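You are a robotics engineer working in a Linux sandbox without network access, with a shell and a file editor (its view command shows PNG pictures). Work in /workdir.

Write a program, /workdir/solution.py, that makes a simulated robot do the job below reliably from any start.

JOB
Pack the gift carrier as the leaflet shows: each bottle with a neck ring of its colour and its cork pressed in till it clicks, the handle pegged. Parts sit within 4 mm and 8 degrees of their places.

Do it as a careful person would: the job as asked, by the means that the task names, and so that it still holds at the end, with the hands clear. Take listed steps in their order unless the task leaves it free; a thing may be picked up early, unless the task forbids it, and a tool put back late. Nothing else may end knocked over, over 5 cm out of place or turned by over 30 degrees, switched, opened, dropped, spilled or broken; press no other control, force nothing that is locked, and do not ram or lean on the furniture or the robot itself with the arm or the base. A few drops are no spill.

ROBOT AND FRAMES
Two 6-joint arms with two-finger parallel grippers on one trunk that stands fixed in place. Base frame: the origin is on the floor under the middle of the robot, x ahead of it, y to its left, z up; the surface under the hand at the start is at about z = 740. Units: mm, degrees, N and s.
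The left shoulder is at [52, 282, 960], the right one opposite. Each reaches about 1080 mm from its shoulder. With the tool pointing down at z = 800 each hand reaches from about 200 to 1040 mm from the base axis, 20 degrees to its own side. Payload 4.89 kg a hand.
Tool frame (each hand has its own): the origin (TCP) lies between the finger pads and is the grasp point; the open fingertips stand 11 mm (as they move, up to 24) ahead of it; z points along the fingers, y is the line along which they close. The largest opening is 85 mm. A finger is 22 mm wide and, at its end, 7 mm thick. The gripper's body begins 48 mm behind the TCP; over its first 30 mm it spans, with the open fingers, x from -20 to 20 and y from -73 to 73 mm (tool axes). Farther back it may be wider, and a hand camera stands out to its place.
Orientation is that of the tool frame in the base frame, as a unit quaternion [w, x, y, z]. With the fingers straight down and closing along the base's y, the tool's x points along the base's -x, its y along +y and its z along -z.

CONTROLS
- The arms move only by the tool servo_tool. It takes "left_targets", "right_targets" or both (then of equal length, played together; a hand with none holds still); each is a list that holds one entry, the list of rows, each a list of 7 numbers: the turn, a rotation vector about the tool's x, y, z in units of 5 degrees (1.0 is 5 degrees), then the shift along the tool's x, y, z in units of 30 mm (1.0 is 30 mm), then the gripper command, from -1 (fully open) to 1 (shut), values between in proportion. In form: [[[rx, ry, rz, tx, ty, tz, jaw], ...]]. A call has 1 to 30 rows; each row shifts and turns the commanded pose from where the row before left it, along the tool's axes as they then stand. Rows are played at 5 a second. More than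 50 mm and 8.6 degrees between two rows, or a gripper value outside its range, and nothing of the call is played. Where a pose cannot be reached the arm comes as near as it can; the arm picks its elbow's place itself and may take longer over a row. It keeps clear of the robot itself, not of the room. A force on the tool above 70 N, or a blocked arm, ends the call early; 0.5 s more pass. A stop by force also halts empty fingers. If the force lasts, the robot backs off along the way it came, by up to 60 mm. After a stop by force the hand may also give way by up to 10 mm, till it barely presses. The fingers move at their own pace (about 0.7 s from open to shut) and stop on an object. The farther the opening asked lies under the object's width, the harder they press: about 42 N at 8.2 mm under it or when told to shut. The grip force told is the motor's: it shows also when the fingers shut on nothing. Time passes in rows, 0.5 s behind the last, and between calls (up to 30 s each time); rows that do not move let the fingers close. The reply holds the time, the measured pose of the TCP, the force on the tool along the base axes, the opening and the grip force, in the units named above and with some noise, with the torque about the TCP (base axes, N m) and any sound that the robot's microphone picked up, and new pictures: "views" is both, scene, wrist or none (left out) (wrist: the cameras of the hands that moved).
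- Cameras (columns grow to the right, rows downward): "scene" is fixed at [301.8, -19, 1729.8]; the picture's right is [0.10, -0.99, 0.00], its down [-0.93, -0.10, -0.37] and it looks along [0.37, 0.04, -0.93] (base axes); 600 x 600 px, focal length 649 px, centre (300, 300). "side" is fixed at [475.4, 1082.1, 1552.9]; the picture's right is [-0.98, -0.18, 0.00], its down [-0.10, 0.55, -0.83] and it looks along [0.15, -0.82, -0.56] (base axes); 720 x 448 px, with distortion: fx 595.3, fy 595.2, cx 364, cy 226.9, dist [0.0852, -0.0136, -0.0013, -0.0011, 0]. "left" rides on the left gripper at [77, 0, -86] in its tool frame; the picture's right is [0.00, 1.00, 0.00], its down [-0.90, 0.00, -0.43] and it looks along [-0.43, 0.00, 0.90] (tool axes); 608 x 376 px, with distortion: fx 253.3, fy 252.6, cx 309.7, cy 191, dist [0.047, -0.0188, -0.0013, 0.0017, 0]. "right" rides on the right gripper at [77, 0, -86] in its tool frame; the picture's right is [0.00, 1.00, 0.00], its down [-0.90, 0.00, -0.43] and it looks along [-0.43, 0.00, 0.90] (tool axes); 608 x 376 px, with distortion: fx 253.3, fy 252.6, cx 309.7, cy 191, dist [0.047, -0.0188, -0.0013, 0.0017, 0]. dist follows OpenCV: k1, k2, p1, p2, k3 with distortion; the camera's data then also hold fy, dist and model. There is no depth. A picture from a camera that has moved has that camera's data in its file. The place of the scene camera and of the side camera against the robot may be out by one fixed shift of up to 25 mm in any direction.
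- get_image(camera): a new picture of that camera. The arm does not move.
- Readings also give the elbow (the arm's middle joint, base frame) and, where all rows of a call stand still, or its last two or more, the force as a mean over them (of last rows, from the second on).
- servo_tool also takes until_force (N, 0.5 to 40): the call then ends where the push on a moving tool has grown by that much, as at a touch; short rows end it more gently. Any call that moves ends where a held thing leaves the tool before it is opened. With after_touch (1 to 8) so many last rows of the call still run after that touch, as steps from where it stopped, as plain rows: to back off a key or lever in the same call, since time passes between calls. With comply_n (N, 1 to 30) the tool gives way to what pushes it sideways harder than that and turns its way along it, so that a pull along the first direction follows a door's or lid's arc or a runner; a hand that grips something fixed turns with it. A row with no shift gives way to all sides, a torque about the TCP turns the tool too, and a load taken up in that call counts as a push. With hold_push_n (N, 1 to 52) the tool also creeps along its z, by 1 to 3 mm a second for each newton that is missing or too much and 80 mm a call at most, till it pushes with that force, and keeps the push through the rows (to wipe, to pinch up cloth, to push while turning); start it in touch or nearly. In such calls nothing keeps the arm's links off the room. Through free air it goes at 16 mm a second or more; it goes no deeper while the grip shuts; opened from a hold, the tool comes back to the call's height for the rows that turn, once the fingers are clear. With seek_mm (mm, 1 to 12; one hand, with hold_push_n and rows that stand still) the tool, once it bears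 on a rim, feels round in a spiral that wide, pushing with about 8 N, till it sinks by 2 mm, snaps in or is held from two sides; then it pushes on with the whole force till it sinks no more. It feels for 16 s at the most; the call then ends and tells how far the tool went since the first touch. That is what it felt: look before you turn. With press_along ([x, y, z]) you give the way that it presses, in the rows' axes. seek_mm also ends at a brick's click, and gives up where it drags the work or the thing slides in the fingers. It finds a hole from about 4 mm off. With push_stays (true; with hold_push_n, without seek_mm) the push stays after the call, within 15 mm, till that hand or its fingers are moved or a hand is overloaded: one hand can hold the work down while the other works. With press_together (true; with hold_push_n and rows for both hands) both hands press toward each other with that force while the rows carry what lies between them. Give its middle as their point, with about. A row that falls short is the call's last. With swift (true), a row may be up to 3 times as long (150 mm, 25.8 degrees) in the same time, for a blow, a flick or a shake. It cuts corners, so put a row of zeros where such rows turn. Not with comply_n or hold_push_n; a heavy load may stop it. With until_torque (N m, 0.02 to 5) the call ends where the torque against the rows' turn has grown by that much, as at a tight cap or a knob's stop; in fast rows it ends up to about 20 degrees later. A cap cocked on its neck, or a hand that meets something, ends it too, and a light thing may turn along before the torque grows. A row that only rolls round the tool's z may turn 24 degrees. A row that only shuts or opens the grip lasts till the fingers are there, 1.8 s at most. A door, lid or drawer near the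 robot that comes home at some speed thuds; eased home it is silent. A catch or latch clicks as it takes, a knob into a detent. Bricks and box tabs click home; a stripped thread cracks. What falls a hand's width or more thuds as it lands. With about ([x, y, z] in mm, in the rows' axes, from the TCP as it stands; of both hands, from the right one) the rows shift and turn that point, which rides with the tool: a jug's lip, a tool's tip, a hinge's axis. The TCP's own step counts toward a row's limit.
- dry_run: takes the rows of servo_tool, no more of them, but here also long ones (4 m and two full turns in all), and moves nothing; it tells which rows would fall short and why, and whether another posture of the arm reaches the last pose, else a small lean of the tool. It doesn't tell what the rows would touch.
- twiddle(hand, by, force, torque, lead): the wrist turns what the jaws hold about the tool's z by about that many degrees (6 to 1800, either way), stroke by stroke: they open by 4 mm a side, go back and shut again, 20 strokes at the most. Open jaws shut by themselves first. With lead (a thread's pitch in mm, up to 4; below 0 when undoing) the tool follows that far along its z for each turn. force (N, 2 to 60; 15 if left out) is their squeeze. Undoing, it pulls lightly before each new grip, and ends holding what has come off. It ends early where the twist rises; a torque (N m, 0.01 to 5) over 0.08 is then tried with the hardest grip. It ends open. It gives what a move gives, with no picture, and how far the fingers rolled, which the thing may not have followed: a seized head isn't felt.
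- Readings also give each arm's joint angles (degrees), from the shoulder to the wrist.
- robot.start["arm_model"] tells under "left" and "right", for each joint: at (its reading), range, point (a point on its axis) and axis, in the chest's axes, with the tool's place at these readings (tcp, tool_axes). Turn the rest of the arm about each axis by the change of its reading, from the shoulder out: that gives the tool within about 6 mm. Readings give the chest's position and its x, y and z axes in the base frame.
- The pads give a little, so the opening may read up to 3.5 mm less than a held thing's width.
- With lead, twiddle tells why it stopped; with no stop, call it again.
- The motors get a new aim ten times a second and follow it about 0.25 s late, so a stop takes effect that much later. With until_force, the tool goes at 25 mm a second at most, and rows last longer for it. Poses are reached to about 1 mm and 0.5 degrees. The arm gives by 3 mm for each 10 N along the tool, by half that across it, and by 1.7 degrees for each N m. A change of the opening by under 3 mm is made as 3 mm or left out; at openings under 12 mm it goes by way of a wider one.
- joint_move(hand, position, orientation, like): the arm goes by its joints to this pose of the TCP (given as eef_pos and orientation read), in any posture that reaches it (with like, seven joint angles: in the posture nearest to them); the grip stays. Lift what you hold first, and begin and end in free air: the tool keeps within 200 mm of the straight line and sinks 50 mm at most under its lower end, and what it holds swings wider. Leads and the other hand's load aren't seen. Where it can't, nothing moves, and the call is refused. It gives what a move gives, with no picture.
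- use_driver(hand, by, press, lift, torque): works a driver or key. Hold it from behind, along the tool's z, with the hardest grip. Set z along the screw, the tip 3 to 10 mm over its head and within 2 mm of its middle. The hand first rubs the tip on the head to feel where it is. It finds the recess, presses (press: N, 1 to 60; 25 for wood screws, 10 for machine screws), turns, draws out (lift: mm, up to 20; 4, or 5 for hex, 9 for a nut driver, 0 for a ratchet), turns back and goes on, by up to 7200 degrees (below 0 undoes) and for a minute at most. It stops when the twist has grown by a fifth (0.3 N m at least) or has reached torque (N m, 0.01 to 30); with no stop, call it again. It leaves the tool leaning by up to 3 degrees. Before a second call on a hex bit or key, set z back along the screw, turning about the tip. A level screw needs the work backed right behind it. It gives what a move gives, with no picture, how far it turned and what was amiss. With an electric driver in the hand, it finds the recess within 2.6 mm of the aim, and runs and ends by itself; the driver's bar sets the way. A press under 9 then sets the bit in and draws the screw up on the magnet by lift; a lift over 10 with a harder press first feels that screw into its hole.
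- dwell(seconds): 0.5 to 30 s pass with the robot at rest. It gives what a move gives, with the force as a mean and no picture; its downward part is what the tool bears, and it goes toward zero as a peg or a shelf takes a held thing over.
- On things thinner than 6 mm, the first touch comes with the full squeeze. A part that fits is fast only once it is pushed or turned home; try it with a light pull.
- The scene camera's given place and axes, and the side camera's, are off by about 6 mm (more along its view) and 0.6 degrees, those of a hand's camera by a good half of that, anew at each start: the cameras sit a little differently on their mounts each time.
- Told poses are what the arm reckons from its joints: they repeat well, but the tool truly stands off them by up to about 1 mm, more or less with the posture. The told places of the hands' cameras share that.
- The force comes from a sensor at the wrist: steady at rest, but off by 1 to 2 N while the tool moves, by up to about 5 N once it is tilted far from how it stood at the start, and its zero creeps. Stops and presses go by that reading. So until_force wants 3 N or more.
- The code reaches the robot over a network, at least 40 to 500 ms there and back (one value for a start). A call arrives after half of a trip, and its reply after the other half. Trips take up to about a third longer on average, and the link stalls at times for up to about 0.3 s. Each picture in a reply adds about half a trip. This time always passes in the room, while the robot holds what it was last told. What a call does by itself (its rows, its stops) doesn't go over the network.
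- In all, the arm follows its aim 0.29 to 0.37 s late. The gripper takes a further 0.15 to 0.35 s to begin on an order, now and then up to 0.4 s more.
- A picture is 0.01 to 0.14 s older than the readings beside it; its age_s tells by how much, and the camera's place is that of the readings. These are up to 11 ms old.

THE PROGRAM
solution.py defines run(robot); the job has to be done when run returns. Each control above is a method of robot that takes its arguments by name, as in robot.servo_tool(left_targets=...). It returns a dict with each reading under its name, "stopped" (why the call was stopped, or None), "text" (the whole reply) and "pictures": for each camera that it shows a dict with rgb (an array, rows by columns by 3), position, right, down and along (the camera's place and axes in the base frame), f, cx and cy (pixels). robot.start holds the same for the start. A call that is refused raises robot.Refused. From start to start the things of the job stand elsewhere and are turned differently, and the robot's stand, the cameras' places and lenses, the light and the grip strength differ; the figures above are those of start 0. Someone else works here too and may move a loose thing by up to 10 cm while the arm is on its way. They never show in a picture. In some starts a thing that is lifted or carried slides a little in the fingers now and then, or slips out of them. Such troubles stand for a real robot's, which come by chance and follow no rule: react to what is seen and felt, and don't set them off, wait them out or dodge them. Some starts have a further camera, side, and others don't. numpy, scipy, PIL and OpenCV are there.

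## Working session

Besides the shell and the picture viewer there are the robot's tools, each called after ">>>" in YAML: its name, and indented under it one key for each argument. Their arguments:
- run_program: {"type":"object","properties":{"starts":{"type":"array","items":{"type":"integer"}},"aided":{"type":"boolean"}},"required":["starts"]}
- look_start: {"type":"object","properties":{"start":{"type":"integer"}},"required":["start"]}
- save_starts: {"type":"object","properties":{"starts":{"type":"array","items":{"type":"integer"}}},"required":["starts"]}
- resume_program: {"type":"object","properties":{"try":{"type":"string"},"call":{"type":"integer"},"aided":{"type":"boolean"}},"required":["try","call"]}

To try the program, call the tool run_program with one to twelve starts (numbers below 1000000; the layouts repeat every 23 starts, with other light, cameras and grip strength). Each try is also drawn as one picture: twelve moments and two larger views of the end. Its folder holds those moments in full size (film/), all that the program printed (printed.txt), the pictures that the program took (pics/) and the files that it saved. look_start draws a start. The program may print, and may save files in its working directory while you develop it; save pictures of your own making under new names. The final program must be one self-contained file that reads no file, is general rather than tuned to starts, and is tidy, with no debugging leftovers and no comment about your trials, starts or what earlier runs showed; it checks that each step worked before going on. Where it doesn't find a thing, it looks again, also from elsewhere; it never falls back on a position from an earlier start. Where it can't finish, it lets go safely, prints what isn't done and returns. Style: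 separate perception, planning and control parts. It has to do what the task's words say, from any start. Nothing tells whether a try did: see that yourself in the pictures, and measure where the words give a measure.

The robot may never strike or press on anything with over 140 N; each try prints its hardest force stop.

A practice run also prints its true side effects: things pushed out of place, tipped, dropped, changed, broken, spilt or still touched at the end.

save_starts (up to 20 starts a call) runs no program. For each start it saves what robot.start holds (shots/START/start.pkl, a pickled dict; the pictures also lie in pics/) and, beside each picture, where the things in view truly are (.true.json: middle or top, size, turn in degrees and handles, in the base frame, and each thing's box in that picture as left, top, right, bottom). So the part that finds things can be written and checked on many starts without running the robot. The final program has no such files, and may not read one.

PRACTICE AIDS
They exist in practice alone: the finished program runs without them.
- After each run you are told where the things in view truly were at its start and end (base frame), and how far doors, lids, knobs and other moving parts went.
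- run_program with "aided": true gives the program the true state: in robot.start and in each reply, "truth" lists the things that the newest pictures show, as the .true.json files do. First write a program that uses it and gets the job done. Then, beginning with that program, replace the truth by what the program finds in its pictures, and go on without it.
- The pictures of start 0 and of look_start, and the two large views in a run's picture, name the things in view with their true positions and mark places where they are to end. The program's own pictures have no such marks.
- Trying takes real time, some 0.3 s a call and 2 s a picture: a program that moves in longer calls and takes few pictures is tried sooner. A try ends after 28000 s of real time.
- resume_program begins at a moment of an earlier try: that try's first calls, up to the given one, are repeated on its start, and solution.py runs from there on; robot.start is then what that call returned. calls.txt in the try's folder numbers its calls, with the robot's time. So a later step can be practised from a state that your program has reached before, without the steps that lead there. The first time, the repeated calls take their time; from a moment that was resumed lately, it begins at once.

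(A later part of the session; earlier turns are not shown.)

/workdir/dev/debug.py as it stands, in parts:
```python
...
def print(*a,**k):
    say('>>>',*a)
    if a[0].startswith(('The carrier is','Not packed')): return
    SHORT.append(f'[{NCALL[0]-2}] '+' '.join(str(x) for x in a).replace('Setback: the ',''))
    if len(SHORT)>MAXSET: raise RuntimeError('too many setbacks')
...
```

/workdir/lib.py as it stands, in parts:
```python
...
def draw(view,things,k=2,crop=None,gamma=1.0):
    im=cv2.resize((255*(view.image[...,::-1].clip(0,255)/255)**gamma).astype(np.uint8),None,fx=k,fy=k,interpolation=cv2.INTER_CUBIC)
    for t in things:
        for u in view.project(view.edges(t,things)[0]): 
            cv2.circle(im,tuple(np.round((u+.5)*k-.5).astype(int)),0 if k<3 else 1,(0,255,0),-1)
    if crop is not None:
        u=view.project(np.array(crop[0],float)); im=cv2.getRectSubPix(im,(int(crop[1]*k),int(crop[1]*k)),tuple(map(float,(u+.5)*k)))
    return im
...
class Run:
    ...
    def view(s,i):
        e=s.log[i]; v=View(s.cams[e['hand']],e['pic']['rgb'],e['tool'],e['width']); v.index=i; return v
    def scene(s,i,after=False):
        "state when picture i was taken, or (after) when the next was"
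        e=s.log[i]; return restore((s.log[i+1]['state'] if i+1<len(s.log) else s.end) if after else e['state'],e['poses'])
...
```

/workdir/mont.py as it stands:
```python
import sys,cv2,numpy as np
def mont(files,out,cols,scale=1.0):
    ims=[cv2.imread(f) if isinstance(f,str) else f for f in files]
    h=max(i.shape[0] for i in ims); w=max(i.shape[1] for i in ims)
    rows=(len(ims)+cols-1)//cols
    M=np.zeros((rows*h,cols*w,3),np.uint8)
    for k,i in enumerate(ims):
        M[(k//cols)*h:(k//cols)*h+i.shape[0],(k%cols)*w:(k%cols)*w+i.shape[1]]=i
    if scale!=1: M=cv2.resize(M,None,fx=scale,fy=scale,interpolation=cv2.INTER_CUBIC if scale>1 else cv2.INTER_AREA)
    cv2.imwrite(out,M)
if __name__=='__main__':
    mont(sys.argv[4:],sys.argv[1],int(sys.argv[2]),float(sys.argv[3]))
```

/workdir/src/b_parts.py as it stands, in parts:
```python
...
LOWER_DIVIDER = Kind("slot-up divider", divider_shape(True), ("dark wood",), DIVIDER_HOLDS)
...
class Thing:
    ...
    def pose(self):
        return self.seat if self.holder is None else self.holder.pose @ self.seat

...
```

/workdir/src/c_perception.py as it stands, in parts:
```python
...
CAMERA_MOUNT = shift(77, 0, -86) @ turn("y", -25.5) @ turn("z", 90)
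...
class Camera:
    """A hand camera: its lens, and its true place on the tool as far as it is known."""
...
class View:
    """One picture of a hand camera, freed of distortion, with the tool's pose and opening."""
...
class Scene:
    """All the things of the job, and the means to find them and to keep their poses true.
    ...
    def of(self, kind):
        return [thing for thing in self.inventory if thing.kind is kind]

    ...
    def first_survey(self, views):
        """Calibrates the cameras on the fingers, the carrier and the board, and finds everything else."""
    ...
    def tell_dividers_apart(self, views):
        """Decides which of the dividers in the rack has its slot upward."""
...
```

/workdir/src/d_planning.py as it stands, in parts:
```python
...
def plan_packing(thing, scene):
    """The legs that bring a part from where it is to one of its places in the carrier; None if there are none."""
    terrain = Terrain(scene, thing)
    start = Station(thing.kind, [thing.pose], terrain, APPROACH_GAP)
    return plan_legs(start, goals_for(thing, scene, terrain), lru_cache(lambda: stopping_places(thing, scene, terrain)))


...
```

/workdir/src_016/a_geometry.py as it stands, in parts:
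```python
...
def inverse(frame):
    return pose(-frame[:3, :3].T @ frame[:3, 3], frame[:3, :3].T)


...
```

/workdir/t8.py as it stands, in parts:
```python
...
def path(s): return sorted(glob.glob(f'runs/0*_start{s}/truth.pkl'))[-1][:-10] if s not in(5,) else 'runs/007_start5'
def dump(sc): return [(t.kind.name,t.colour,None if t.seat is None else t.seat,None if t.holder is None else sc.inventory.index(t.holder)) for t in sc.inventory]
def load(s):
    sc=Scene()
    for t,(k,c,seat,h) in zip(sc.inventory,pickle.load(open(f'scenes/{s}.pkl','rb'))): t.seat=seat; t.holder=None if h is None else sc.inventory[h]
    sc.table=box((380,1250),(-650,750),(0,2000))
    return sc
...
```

```bash
cd /workdir && ls runs/018_start46 runs/018_start46/pics; cat runs/018_start46/calls.txt | tail -8; cat runs/018_start46/printed.txt; cat runs/018_start46/pics/$(ls runs/018_start46/pics | grep json | tail -1); free -m; cat sh.py
```

```text
runs/018_start46:
calls.txt
film
film.png
pics
printed.txt
solution.py

runs/018_start46/pics:
000_left.json
000_left.png
000_right.json
000_right.png
000_scene.json
000_scene.png
000_side.json
000_side.png
005_left.json
005_left.png
008_left.json
008_left.png
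010_left.json
010_left.png
013_left.json
013_left.png
015_left.json
015_left.png
018_left.json
018_left.png
021_left.json
021_left.png
026_right.json
026_right.png
028_right.json
028_right.png
031_right.json
031_right.png
034_right.json
034_right.png
036_right.json
036_right.png
039_right.json
039_right.png
042_right.json
042_right.png
24 55.8 s servo_tool
25 56.7 s servo_tool
26 60.4 s servo_tool
27 61.3 s servo_tool
28 65.9 s servo_tool
29 66.8 s servo_tool
30 71.2 s servo_tool
31 72.1 s servo_tool
{"position": [444.0, -84.1, 1126.2], "right": [-0.1737, 0.9848, 0.0036], "down": [0.8885, 0.1552, 0.4319], "along": [0.4247, 0.0782, -0.9019], "f": 253.3, "cx": 309.7, "cy": 191.0, "fy": 252.6, "dist": [0.047, -0.0188, -0.0013, 0.0017, 0], "model": "radial", "age_s": 0.08}               total        used        free      shared  buff/cache   available
Mem:            3984         261        3812          13          69        3723
Swap:              0           0           0
from lib import *
import argparse
a=argparse.ArgumentParser(); a.add_argument('run'); a.add_argument('idx',type=int,nargs='+'); a.add_argument('-k',type=float,default=2); a.add_argument('-c',type=int,default=3)
a.add_argument('-b',default='154,20,454,320'); a.add_argument('-n',action='store_true'); a.add_argument('-p',action='store_true'); a=a.parse_args()
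r=a.run if '_' in a.run and 'start' in a.run else '%03d_start%d'%tuple(map(int,a.run.split('_')))
show(r,a.idx,a.k,a.c,box=[int(x) for x in a.b.split(',')] if a.b!='all' else None,dots=not a.n,after=not a.p)
```

```bash
cd /workdir && cat > t30.py <<'EOF'
from lib import *
import json,resource
from PIL import Image
d=sys.argv[1]
views=[];cams={}
for f in sorted(glob.glob(f'runs/{d}/pics/*.json')):
    n=os.path.basename(f)
    if n.startswith('000'): continue
    p=json.load(open(f)); p['rgb']=np.array(Image.open(f[:-5]+'.png').convert('RGB'))
    h=n[4:-5]
    cams.setdefault(h,Camera(p))
    R=np.array([p['right'],p['down'],p['along']],float).T
    R=Rotation.from_matrix(R).as_matrix()
    views.append(View(cams[h],p['rgb'],pose(p['position'],R)@inverse(CAMERA_MOUNT),85.3))
views=views[:14]
sc=Scene(); t=time.time()
sc.first_survey(views); print(time.time()-t, resource.getrusage(0).ru_maxrss/1000)
for th in sc.inventory: print(th, th.is_found and th.middle)
sc.tell_dividers_apart(views); print(time.time()-t)
th=sc.of(LOWER_DIVIDER)[0]
legs=plan_packing(th,sc); print(time.time()-t, legs and [(l.hand,l.cost) for l in legs], resource.getrusage(0).ru_maxrss/1000)
pickle.dump([(None if t.seat is None else t.seat.copy(), None if t.holder is None else sc.inventory.index(t.holder)) for t in sc.inventory],open('/tmp/s46.pkl','wb'))
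EOF
export OMP_NUM_THREADS=1; timeout 500 python3 t30.py 018_start46
```

```text
76.66346645355225 444.184
leaflet [1008.33  148.91  871.24]
carrier [709.67 108.83 827.39]
board [640.21 -86.9  750.03]
rack [588.29 283.54 748.07]
red bottle [443.29 125.04 799.63]
red bottle [673.75 267.31 799.8 ]
yellow bottle [808.23 126.16 799.82]
yellow bottle [678.66 354.2  799.93]
handle bar [793.27 226.57 745.32]
red ring [601.99 126.98 745.75]
red ring [554.11  71.08 745.75]
yellow ring [757.63 -23.82 745.95]
yellow ring [ 777.33 -255.99  746.29]
cork [838.49  18.04 752.52]
cork [478.5  199.35 752.45]
cork [530.82 -36.   752.93]
cork [852.64 -62.48 752.48]
peg [ 905.1  -105.34  753.32]
peg [526.37  15.6  753.34]
slot-up divider [566.29 282.91 771.31]
slot-down divider [610.28 284.17 771.33]
76.9213981628418
79.64129424095154 [('left', np.float64(3.6633876729953343))] 446.348
```

View /workdir/runs/018_start46/film.png

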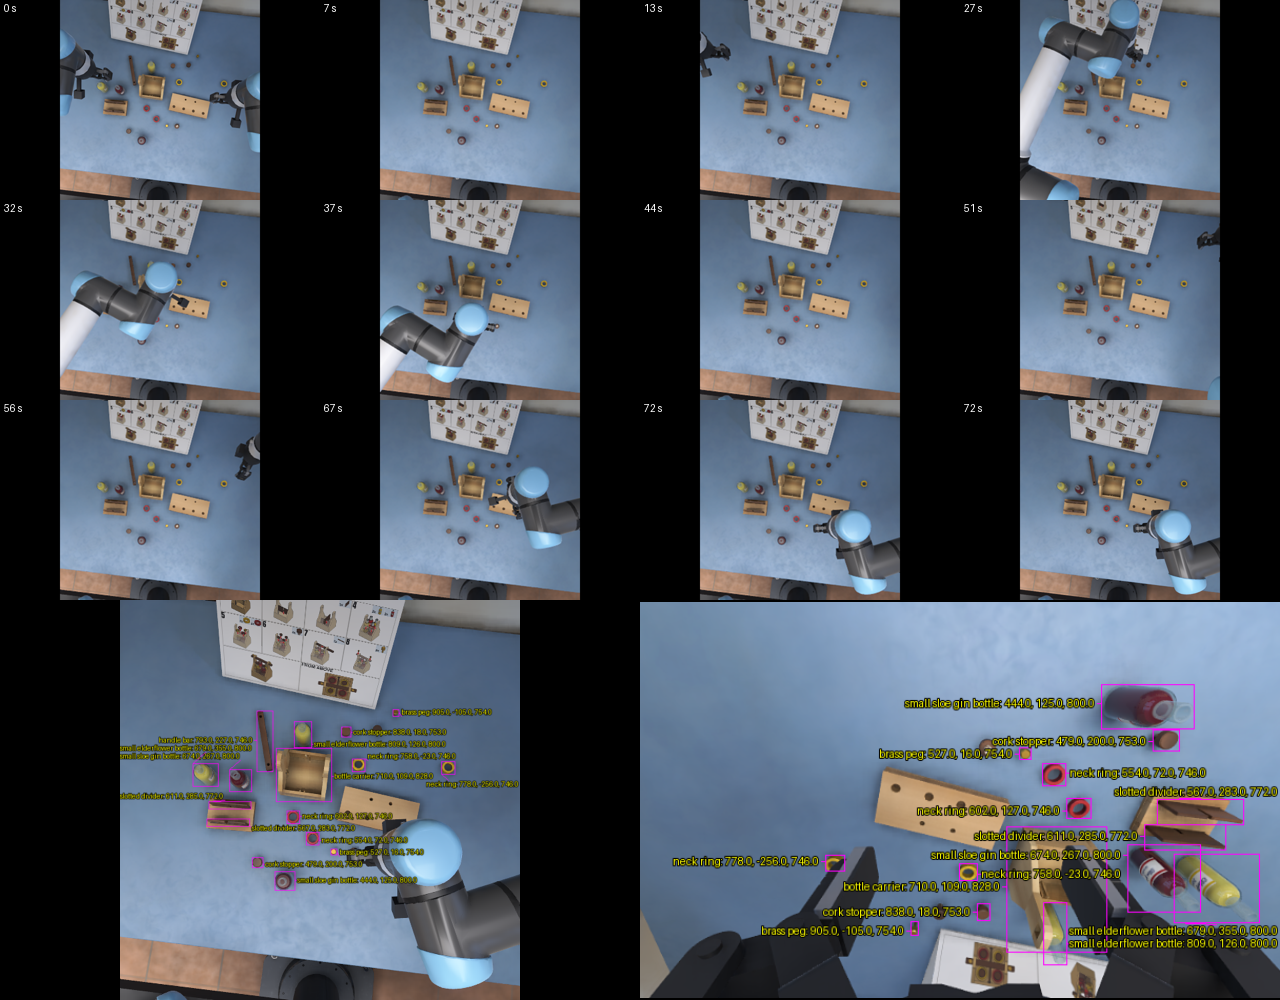

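```bash
cd /workdir && for s in 48 49 50 51 52 53 54 55 56 57 58; do echo "== $s"; grep -n "SLID\|>>>" runs/018_start$s/log.txt | cut -c1-230; done
```

```text
== 48
368:>>> The carrier is packed.
== 49
180:    v69 hand SLID [ 0.7 -0.   2.5  0.  -1.1  0. ] e0.08 alt 0.75 [ 0.7  2.5 -1.1] w 23.5 F [-0.8 -0.5  0.7] 
181:>>> Setback: the cork has slid in the fingers.
267:    v90 hand SLID [-5.8  0.   3.6  0.   8.9  0. ] e0.45 alt 0.64 [-5.8  3.6  8.9] w 24.0 F [-0.5 -0.2  3.7] 
268:>>> Setback: the cork has slid in the fingers.
269:    v91 aside SLID e0.21 [-0.5 -1.3 -0. ] e0.69 [-1.3 -7.7  2.1] e0.87 [-1.3 -7.7  2.1] 
271:    v92 hand SLID [ 2.1 -0.   5.4 -0.  -0.4  0. ] e0.16 alt 0.76 [ 2.1  5.4 -0.4] w 23.5 F [0.8 0.6 2.9] 
272:>>> Setback: the cork has slid in the fingers.
273:    v93 aside SLID e0.36 [-0.7 -1.  -0. ] e0.73 [-1.5 -4.7 -0.9] e0.87 [-1.5 -4.7 -0.9] 
275:    v94 hand SLID [ 2.   0.   4.4  0.  -0.2 -0. ] e0.15 alt 0.70 [ 2.   4.4 -0.2] w 23.5 F [-0.3  0.2  2.7] 
276:>>> Setback: the cork has slid in the fingers.
277:    v95 aside SLID e0.37 [-0.6 -1.1  0. ] e0.72 [-1.4 -4.4 -0.9] e0.87 [-1.4 -4.4 -0.9] 
279:    v96 hand SLID [ 2.8  0.   2.3  0.   0.2 -0. ] e0.09 alt 0.70 [2.8 2.3 0.2] w 23.5 F [1.5 1.1 2.6] 
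280:>>> Setback: the cork has slid in the fingers.
281:    v97 aside SLID e0.75 [-2.6 -2.  -0.1] e0.87 [-2.6 -2.1 -0.3] e0.86 [-2.6 -2.1 -0.3] 
283:    v98 hand SLID [ 2.6  0.   2.   0.   0.3 -0. ] e0.07 alt 0.72 [2.6 2.  0.3] w 23.5 F [1.4 0.8 2.2] 
284:>>> Setback: the cork has slid in the fingers.
285:    v99 aside SLID e0.77 [-2.7 -2.1 -0.1] e0.87 [-2.6 -2.1 -0.5] e0.88 [-2.6 -2.2 -0.5] 
382:    v128 hand SLID [ 2.3  0.1  4.7 -0.  -6.4 -0. ] e0.23 alt 0.52 [ 2.3  4.7 -6.4] w 13.6 F [-0.1 -0.5  1. ] ERR[ 0.1  0.4 -1.1] tilt 0/6.3
383:>>> Setback: the peg has slid in the fingers.
399:>>> The carrier is packed.
== 50
110:    v49 hand SLID [ 0.5  0.  -4.5 -0.  -0.5 -0. ] e0.14 alt 0.80 [ 0.5 -4.5 -0.5] w 30.7 F [0.1 0.2 0.1] ERR[ 0.3 -0.1  0.9] tilt 1/0.6
111:>>> Setback: the red ring has slid in the fingers.
149:>>> Setback: the fingers missed the yellow ring.
326:>>> Setback: the handle bar does not go through its slots.
327:    v110 aside SLID e0.36 [1.8 0.3 0.6] e0.78 [-0.2 -1.5  3.7] e0.78 [-0.1 -1.5  3.7] ERR[-0.4  0.7 -0.2] tilt 4/4.0
413:>>> The carrier is packed.
== 51
209:>>> Setback: the cork is not where it was.
387:>>> The carrier is packed.
== 52
51:>>> Setback: the right hand was stopped on its way: stopped in row 5 (right hand): the held thing left the tool; the commanded pose is now the measured one.
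52:>>> Setback: the red bottle has slipped out of the fingers.
90:>>> Setback: the right hand was stopped on its way: stopped in row 5 (right hand): the held thing left the tool; the commanded pose is now the measured one.
91:>>> Setback: the yellow bottle has slipped out of the fingers.
327:>>> Setback: the carrier has moved.
328:    v108 aside SLID e0.25 [0.7 1.6 0.5] e0.65 [-1.7 -0.4  4.3] e0.65 [-1.8 -0.4  4.3] ERR[0.7 0.2 0. ] tilt 4/4.4
398:>>> Setback: the peg has moved.
399:>>> Setback: the peg cannot be reached.
400:>>> Setback: the peg cannot be reached.
401:>>> Setback: the peg cannot be reached.
402:>>> Setback: the peg cannot be reached.
403:>>> Not packed: peg.
== 53
234:    v81 hand SLID [ 1.6  0.   1.8 -0.  -3.6 -0. ] e0.24 alt 0.76 [ 1.6  1.8 -3.6] w 23.6 F [-0.3  0.   0.8] ERR[ 0.6  0.  -0.5] tilt 0/3.7
235:>>> Setback: the cork has slid in the fingers.
299:>>> Setback: the carrier has moved.
300:    v99 aside SLID e0.31 [1.2 1.  0.4] e0.87 [-1.2 -0.3  4.4] e0.88 [-1.2 -0.3  4.4] ERR[-0.   0.1 -0.3] tilt 4/4.2
374:>>> The carrier is packed.
== 54
123:>>> Setback: the red ring is not where it was.
327:>>> Setback: the peg has moved.
346:>>> Setback: the peg cannot be reached.
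347:>>> Setback: the peg cannot be reached.
348:>>> Setback: the peg cannot be reached.
349:>>> Setback: the peg cannot be reached.
350:>>> Setback: the peg cannot be reached.
351:>>> Setback: the peg cannot be reached.
352:>>> Setback: the peg cannot be reached.
353:>>> Setback: the peg cannot be reached.
354:>>> Not packed: peg.
== 55
93:    v44 hand SLID [ 0.3  0.  -2.4  0.  -4.2  0. ] e0.32 alt 0.48 [ 0.3 -2.4 -4.2] w 18.9 F [ 0.3 -0.  -2.8] ERR[-1.4  4.1  1.8] tilt 1/4.5
94:>>> Setback: the yellow bottle has slid in the fingers.
95:    v45 aside SLID e0.27 [1.4 2.1 0.2] e0.38 [ 1.2 -8.   5.1] e0.40 [ 1.4 -8.1  5.1] ERR[ 1.2  0.5 10.1] tilt 1/0.8
97:    v46 hand SLID [ 4.6  0.1  0.2  0.  -4.8  0. ] e0.28 alt 0.51 [ 4.6  0.2 -4.8] w 18.9 F [-0.3  0.3 -3. ] ERR[-0.6  1.9 11.8] tilt 1/5.1
98:>>> Setback: the yellow bottle has slid in the fingers.
99:    v47 aside SLID e0.29 [1.2 0.5 0.4] e0.33 [-6.3  3.9  4.3] e0.37 [-5.   2.6  4.1] ERR[1.5 1.3 7.8] tilt 1/1.1
101:    v48 hand SLID [ 5.1  0.1 -2.2  0.  -4.1  0. ] e0.32 alt 0.47 [ 5.1 -2.2 -4.1] w 18.9 F [-0.1  0.1 -2.9] ERR[-1.   2.4 11.5] tilt 1/4.5
102:>>> Setback: the yellow bottle has slid in the fingers.
103:    v49 aside SLID e0.34 [1.9 0.5 0.4] e0.40 [-4.4  0.3  4.5] e0.43 [-4.1  0.   4.4] ERR[ 1.8  0.9 10.2] tilt 1/0.2
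105:    v50 hand SLID [ 4.  -0.1  0.7 -0.  -2.   0. ] e0.29 alt 0.54 [ 4.   0.7 -2. ] w 18.9 F [ 1.  -0.4 -0.9] ERR[ 0.5  0.2 10.8] tilt 1/2.0
106:>>> Setback: the yellow bottle has slid in the fingers.
107:    v51 aside SLID e0.41 [-0.7 -0.6  0. ] e0.38 [-4.4  1.1  1.5] e0.39 [-4.1  0.8  1.5] ERR[1.9 0.7 9.1] tilt 1/0.6
143:>>> Setback: the yellow bottle does not go into its place.
415:>>> The carrier is packed.
== 56
371:>>> The carrier is packed.
== 57
94:    v44 hand SLID [ 1.3  0.1 -2.6  0.   0.8  0. ] e0.45 alt 0.60 [ 1.3 -2.6  0.8] w 18.0 F [-0.5  0.1 -1.5] ERR[ 0.9 -2.1  2.1] tilt 0/0.6
95:>>> Setback: the yellow bottle has slid in the fingers.
96:    v45 aside SLID e0.45 [-1.2 -0.8 -0.1] e0.48 [ 1.8 -6.2 -0.9] e0.55 [ 1.7 -7.7 -0.6] ERR[-1.7 -0.2 10.7] tilt 0/0.1
98:    v46 hand SLID [-1.3 -0.   7.3  0.   0.6  0. ] e0.23 alt 0.58 [-1.3  7.3  0.6] w 18.0 F [-0.7  0.2 -1.5] ERR[ 1.  -2.4  3.2] tilt 0/0.7
99:>>> Setback: the yellow bottle has slid in the fingers.
100:    v47 aside SLID e0.46 [-0.1 -0.7 -0.3] e0.56 [-0.2 -7.3 -0.4] e0.65 [ 0.1 -7.7 -0.4] ERR[-0.8 -0.2 10.5] tilt 0/0.1
102:    v48 hand SLID [-0.6  0.   9.2  0.  -0.5  0. ] e0.23 alt 0.51 [-0.6  9.2 -0.5] w 18.0 F [-0.7  0.2 -1.8] ERR[ 0.5 -0.8  1.8] tilt 0/0.6
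103:>>> Setback: the yellow bottle has slid in the fingers.
104:    v49 aside SLID e0.53 [-0.  -0.9  0.1] e0.59 [ 1.  -9.   0.4] e0.70 [ 0.9 -9.3  0.4] ERR[-0.8  0.4 10.3] tilt 0/0.2
106:    v50 hand SLID [-0.5 -0.1  7.9 -0.   0.4 -0. ] e0.21 alt 0.51 [-0.5  7.9  0.4] w 18.0 F [-1.  -0.2 -1.8] ERR[0.9 1.3 2.9] tilt 0/0.4
107:>>> Setback: the yellow bottle has slid in the fingers.
108:    v51 aside SLID e0.53 [-0.9 -0.5 -0.1] e0.57 [ 3.4 -6.2 -2.2] e0.60 [ 3.4 -7.8 -2. ] ERR[-1.7 -0.4 10.8] tilt 0/1.6
144:>>> Setback: the yellow bottle does not go into its place.
157:    v61 hand SLID [ 2.   0.1 -3.6  0.   0.8 -0. ] e0.35 alt 0.51 [ 2.  -3.6  0.8] w 18.0 F [-1.   0.2 -2.2] ERR[ 1.4 -1.5  3.1] tilt 1/1.0
158:>>> Setback: the yellow bottle has slid in the fingers.
159:    v62 aside SLID e0.58 [-2.8  0.4 -0.3] e0.65 [-2.8 -6.2  0.3] e0.70 [-2.7 -6.2  0.3] ERR[ 0.6 -0.2  9.3] tilt 1/0.9
161:    v63 hand SLID [ 3.5  0.   5.9  0.  -1.5 -0. ] e0.15 alt 0.44 [ 3.5  5.9 -1.5] w 18.0 F [-1.4 -0.4 -2.4] ERR[ 0.9 -1.1  3.9] tilt 1/1.7
162:>>> Setback: the yellow bottle has slid in the fingers.
163:    v64 aside SLID e0.60 [-1.5 -0.  -0.3] e0.70 [-1.9 -6.3  0.6] e0.72 [-1.9 -6.4  0.6] ERR[-0.  -0.4  9.6] tilt 1/0.8
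165:    v65 hand SLID [ 1.1  0.1  7.3  0.  -0.2  0. ] e0.23 alt 0.42 [ 1.1  7.3 -0.2] w 18.0 F [-1.2 -0.6 -2.2] ERR[ 0.6 -1.3  3. ] tilt 1/0.3
166:>>> Setback: the yellow bottle has slid in the fingers.
167:    v66 aside SLID e0.62 [-1.7  0.3 -0.1] e0.66 [-1.6 -6.2  0.5] e0.70 [-1.5 -6.1  0.5] ERR[0.5 0.1 9.9] tilt 0/0.1
171:    v68 hand SLID [ 1.3 -0.   5.9  0.   0.2  0. ] e0.18 alt 0.48 [1.3 5.9 0.2] w 18.0 F [-0.8 -0.1 -2.4] ERR[ 1.7 -1.   3.6] tilt 1/0.4
172:>>> Setback: the yellow bottle has slid in the fingers.
173:    v69 aside SLID e0.58 [-2.  -0.  -0.4] e0.66 [-0.9 -6.7 -0.4] e0.71 [-0.8 -6.7 -0.5] ERR[ 0.9 -0.2  9.9] tilt 1/0.3
175:    v70 hand SLID [0.7 0.  7.  0.  0.6 0. ] e0.22 alt 0.53 [0.7 7.  0.6] w 18.0 F [-0.9 -0.1 -2.6] ERR[ 0.9 -1.5  3.2] tilt 0/0.8
176:>>> Setback: the yellow bottle has slid in the fingers.
178:>>> Not packed: yellow bottle, red ring, red ring, yellow ring, yellow ring, cork, cork, cork, cork, handle bar, peg, peg.
== 58
79:>>> Setback: the left hand was stopped on its way: stopped in row 5 (left hand): the held thing left the tool; the commanded pose is now the measured one.
80:>>> Setback: the yellow bottle has slipped out of the fingers.
252:>>> Setback: the peg is not where it was.
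257:>>> Setback: the cork is not where it was.
262:>>> Setback: the cork has moved.
269:    v102 hand SLID [ 1.4 -0.   0.5 -0.  -6.1  0. ] e0.67 alt 0.83 [ 1.4  0.5 -6.1] w 23.7 F [-1.1 -3.5 -0.9] 
270:>>> Setback: the cork has slid in the fingers.
427:>>> The carrier is packed.
```

```bash
cd /workdir && export OMP_NUM_THREADS=1; sed -n 172,195p runs/018_start49/log.txt | cut -c1-200; sed -n 258,300p runs/018_start49/log.txt | cut -c1-200; python3 sh.py 18_49 89 90 91 92 93 94 -k 4 -c 3 -b 240,90,380,230
```

```text
    v66 bottle ok [-0.2  0.2 -0.   0.   0.  -0.1] e0.40 ERR[-0.1 -0.5 -0.4] tilt 0/0.1
    v66 ring ok [ 0.   0.1  0.1  0.  -0.  -0.1] e0.55 ERR[-0.2  0.  -0.8] tilt 0/0.1
TAKE cork [590.2  50.  739.6] call 274 t689 left c1.6 +0/45>+0/109 tip [ 0.   0.  12.5]
    v67 cork ok [-0.1  0.2  0.  -0.   0.  -0. ] e0.90 c0.87 
    v68 cork ok [-0.3  0.2  0.  -0.   0.   0. ] e0.79 c0.94 
    feel 282 free [-0.9 -0.6  0.4] F [-0.8  0.2  1.3] M [ -40 -130   10]
    open 0 23.5 grip 40.3 F [-0.7 -0.3  2.6]
  LEAVE [790.8 239.9 853.7] on red bottle call 284
    v69 hand SLID [ 0.7 -0.   2.5  0.  -1.1  0. ] e0.08 alt 0.75 [ 0.7  2.5 -1.1] w 23.5 F [-0.8 -0.5  0.7] 
>>> Setback: the cork has slid in the fingers.
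    v70 aside  e0.87 [ 0.3  0.  -0. ] e0.89 [ 0.6  0.  -0.6] e0.88 [ 0.6 -0.  -0.6] 
  LEAVE [800.9 291.6 853.6] on yellow bottle call 292
    v71 hand  [ 0.  0.  0.  0.  0. -0.] e0.70 alt 0.68 [ 0.1  0.2 -0.6] w 23.5 F [-0.8 -0.3  0.9] 
    v71 carrier ok [ 0.  -0.5  0.1  0.  -0.   0. ] e0.79 c0.00 ERR[-0.1 -0.3 -0.2] tilt 0/0.1
    v71 bottle ok [ 0.3 -0.2  0.1  0.  -0.   0. ] e0.61 ERR[ 0.2 -0.7 -0.3] tilt 0/0.1
    feel 297 free [-0.4 -0.6 -0.6] F [-0.5 -0.5  1. ] M [ 60 -80   0]
    v72 hand  [-0.  0.  0.  0. -0.  0.] e0.74 alt 0.74 [-0.2  0.2  0.1] w 23.5 F [-0.6 -0.3  1.1] 
    v72 carrier ok [-0.  0.  0.  0. -0.  0.] e0.73 c0.00 ERR[-0.1 -0.3 -0.2] tilt 0/0.1
    v72 bottle ok [-0.1  0.1  0.  -0.  -0.   0. ] e0.45 ERR[ 0.  -0.5 -0.2] tilt 0/0.1
    feel 300 HIT [ 0.3 -0.3  5.5] F [-0.5  0.1  2.3] M [ 20 -70  20]
  reached [-0.3 -0.3  2.5  0.1  0.1  0. ] F [-0.5  0.1  2.3]
    v73 carrier ok [ 0.2 -0.1  0.   0.  -0.   0. ] e0.74 c0.00 ERR[ 0.1 -0.4 -0.2] tilt 0/0.1
    v73 bottle ok [ 0.2 -0.1  0.   0.  -0.   0. ] unseen ERR[ 0.2 -0.6 -0.2] tilt 0/0.1
    v73 cork ok [-0.1 -0.9  0.1  0.  -0.   0. ] e0.59 
    v87 cork ok [ 0.5  0.1  0.   0.   0.  -0. ] e0.92 c0.89 
    v88 cork ok [-0.   0.1 -0.  -0.  -0.   0. ] e0.86 c0.89 
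    feel 383 free [-0.  -0.2  0.4] F [-1.3 -1.6  3.2] M [150 200 180]
    open 0 24.0 grip 40.6 F [-1.5 -1.7  3.2]
  LEAVE [791.1 239.4 853.6] on red bottle call 385
    v89 hand  [-0.2 -0.1 -0.1  0.   0.   0. ] e0.56 alt 0.68 [-2.2 -0.2  8.1] w 24.0 F [-0.4 -0.   3.4] 
    v89 carrier ok [ 0.  -0.1  0.   0.  -0.  -0.1] e0.89 c0.00 ERR[ 0.3 -0.4 -0.4] tilt 0/0.1
    v89 bottle ok [-1.2  1.2 -0.  -0.  -0.  -0.1] e0.60 ERR[-1.1  0.5 -0.4] tilt 0/0.2
    feel 394 free [-0.8  0.1  0.5] F [-0.4  0.2  3.7] M [240 260 -10]
    v90 hand SLID [-5.8  0.   3.6  0.   8.9  0. ] e0.45 alt 0.64 [-5.8  3.6  8.9] w 24.0 F [-0.5 -0.2  3.7] 
>>> Setback: the cork has slid in the fingers.
    v91 aside SLID e0.21 [-0.5 -1.3 -0. ] e0.69 [-1.3 -7.7  2.1] e0.87 [-1.3 -7.7  2.1] 
  LEAVE [789.9 240.6 853.6] on red bottle call 402
    v92 hand SLID [ 2.1 -0.   5.4 -0.  -0.4  0. ] e0.16 alt 0.76 [ 2.1  5.4 -0.4] w 23.5 F [0.8 0.6 2.9] 
>>> Setback: the cork has slid in the fingers.
    v93 aside SLID e0.36 [-0.7 -1.  -0. ] e0.73 [-1.5 -4.7 -0.9] e0.87 [-1.5 -4.7 -0.9] 
  LEAVE [789.9 240.6 853.6] on red bottle call 412
    v94 hand SLID [ 2.   0.   4.4  0.  -0.2 -0. ] e0.15 alt 0.70 [ 2.   4.4 -0.2] w 23.5 F [-0.3  0.2  2.7] 
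>>> Setback: the cork has slid in the fingers.
    v95 aside SLID e0.37 [-0.6 -1.1  0. ] e0.72 [-1.4 -4.4 -0.9] e0.87 [-1.4 -4.4 -0.9] 
  LEAVE [ 460. -130.  740.] on None call 424
    v96 hand SLID [ 2.8  0.   2.3  0.   0.2 -0. ] e0.09 alt 0.70 [2.8 2.3 0.2] w 23.5 F [1.5 1.1 2.6] 
>>> Setback: the cork has slid in the fingers.
    v97 aside SLID e0.75 [-2.6 -2.  -0.1] e0.87 [-2.6 -2.1 -0.3] e0.86 [-2.6 -2.1 -0.3] 
  LEAVE [460. 130. 740.] on None call 433
    v98 hand SLID [ 2.6  0.   2.   0.   0.3 -0. ] e0.07 alt 0.72 [2.6 2.  0.3] w 23.5 F [1.4 0.8 2.2] 
>>> Setback: the cork has slid in the fingers.
    v99 aside SLID e0.77 [-2.7 -2.1 -0.1] e0.87 [-2.6 -2.1 -0.5] e0.88 [-2.6 -2.2 -0.5] 
    feel 446 free [ 2.1 -0.9 -0.8] F [-1.4 -1.1  2.3] M [140  40  90]
  search 3 [('cork', [462.0, -132.0, 753.0], np.float64(1.0))]
TAKE cork [ 462.2 -132.2  739.9] call 459 t1222 left c1.7 +0/-120>-0/-71 tip [ 0.   0.  12.5]
    v103 cork ok [ 0.2  0.1  0.   0.  -0.  -0. ] e0.92 c0.85 
    v104 cork ok [-0.1  0.6  0.  -0.  -0.   0. ] e0.78 c0.86 
    feel 466 free [-0.1  0.2 -0.2] F [-0.5 -0.8  0.9] M [120 -70   0]
    open 0 23.5 grip 40.9 F [-0.3 -0.8  1. ]
  LEAVE [789.9 240.6 853.6] on red bottle call 468
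    v105 hand  [ 0.5 -0.   0.1  0.  -0.  -0. ] e0.75 alt 0.76 [ 0.7  0.2 -0.6] w 23.5 F [-0.2 -0.6  0.7] 
    v105 carrier ok [-0.3  0.  -0.  -0.  -0.   0. ] e0.71 c0.95 ERR[-0.  -0.3 -0.5] tilt 0/0.1
    v105 bottle ok [ 0.9 -1.  -0.   0.  -0.   0. ] e0.58 ERR[-0.2 -0.5 -0.4] tilt 0/0.1
    feel 473 free [-0.3  0.5 -0.5] F [ 0.  -0.9  0.7] M [120 -30  10]
    v106 hand  [ 0.1  0.   0.  -0.  -0.   0. ] e0.52 alt 0.56 [ 0.7 -0.3 -1.1] w 23.5 F [-0.3 -0.7  0.8] 
    v106 carrier ok [ 0.1 -0.1 -0.   0.  -0.   0. ] e0.79 c0.93 ERR[ 0.1 -0.4 -0.5] tilt 0/0.1
    v106 bottle ok [ 0.   0.4 -0.   0.  -0.   0. ] e0.32 ERR[-0.2 -0.1 -0.4] tilt 0/0.1
```

View /workdir/v/a.png

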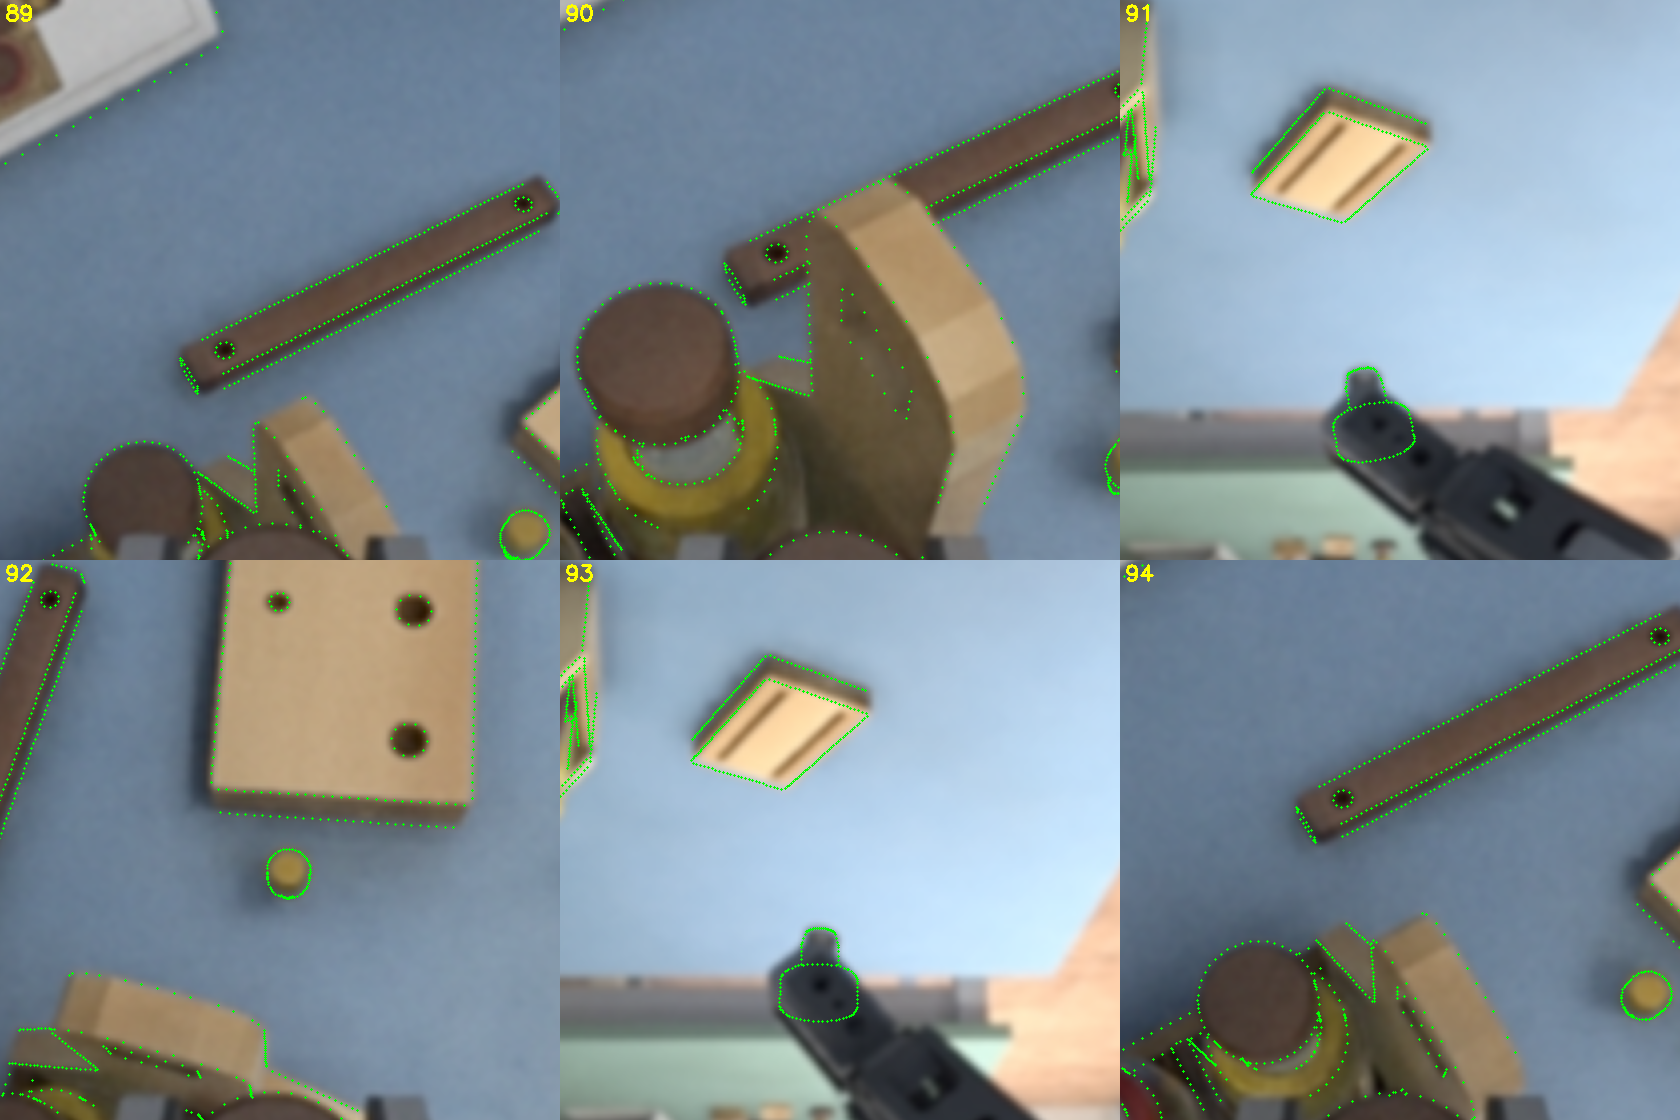

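```bash
cd /workdir && export OMP_NUM_THREADS=1; grep -n "aside" runs/018_start49/log.txt | cut -c1-200 | head -5;  sed -n 256,258p runs/018_start49/log.txt | cut -c1-200; cat > t31.py <<'EOF'
from lib import *
r=Run(sys.argv[1]); o=[]
for i in map(int,sys.argv[3:]):
    v=r.view(i)
    for after in (None,True):
        sc=r.scene(i,True); t=[t for t in sc.things if isinstance(t.holder,FakeHand)]
        if not t: sc=r.scene(i); t=[t for t in sc.things if isinstance(t.holder,FakeHand)]
        t=t[0]
        size=int(sys.argv[2])
        im=draw(v,[t] if after else [],400/size,(t.middle,size),gamma=.7); cv2.putText(im,str(i),(5,20),0,.7,(0,255,255),2); o.append(cv2.resize(im,(400,400)))
mont(o,'v/a.png',4)
EOF
python3 t31.py 018_start49 90 89 90 91 92 97 98
```

```text
10:    v16 aside  e0.71 [ 1.  -0.9  0.1] e0.71 [ 1.  -0.9  0.2] e0.72 [ 1.  -0.9  0.2] ERR[ 0.5  0.3 -0.5] tilt 0/0.3
31:    v23 aside  e0.72 [ 0.4 -1.1  0.2] e0.72 [ 0.4 -1.1  0.3] e0.73 [ 0.4 -1.   0.4] ERR[ 0.4 -0.3 -0.5] tilt 180/0.2
182:    v70 aside  e0.87 [ 0.3  0.  -0. ] e0.89 [ 0.6  0.  -0.6] e0.88 [ 0.6 -0.  -0.6] 
269:    v91 aside SLID e0.21 [-0.5 -1.3 -0. ] e0.69 [-1.3 -7.7  2.1] e0.87 [-1.3 -7.7  2.1] 
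273:    v93 aside SLID e0.36 [-0.7 -1.  -0. ] e0.73 [-1.5 -4.7 -0.9] e0.87 [-1.5 -4.7 -0.9] 
    press True snap F [-1.  -0.5  4.2]
TAKE cork [980.8 -44.  739.6] call 374 t918 left c4.8 +50/180>+50/139 tip [-2.5 -4.3 15.5]
    v87 cork ok [ 0.5  0.1  0.   0.   0.  -0. ] e0.92 c0.89 
```

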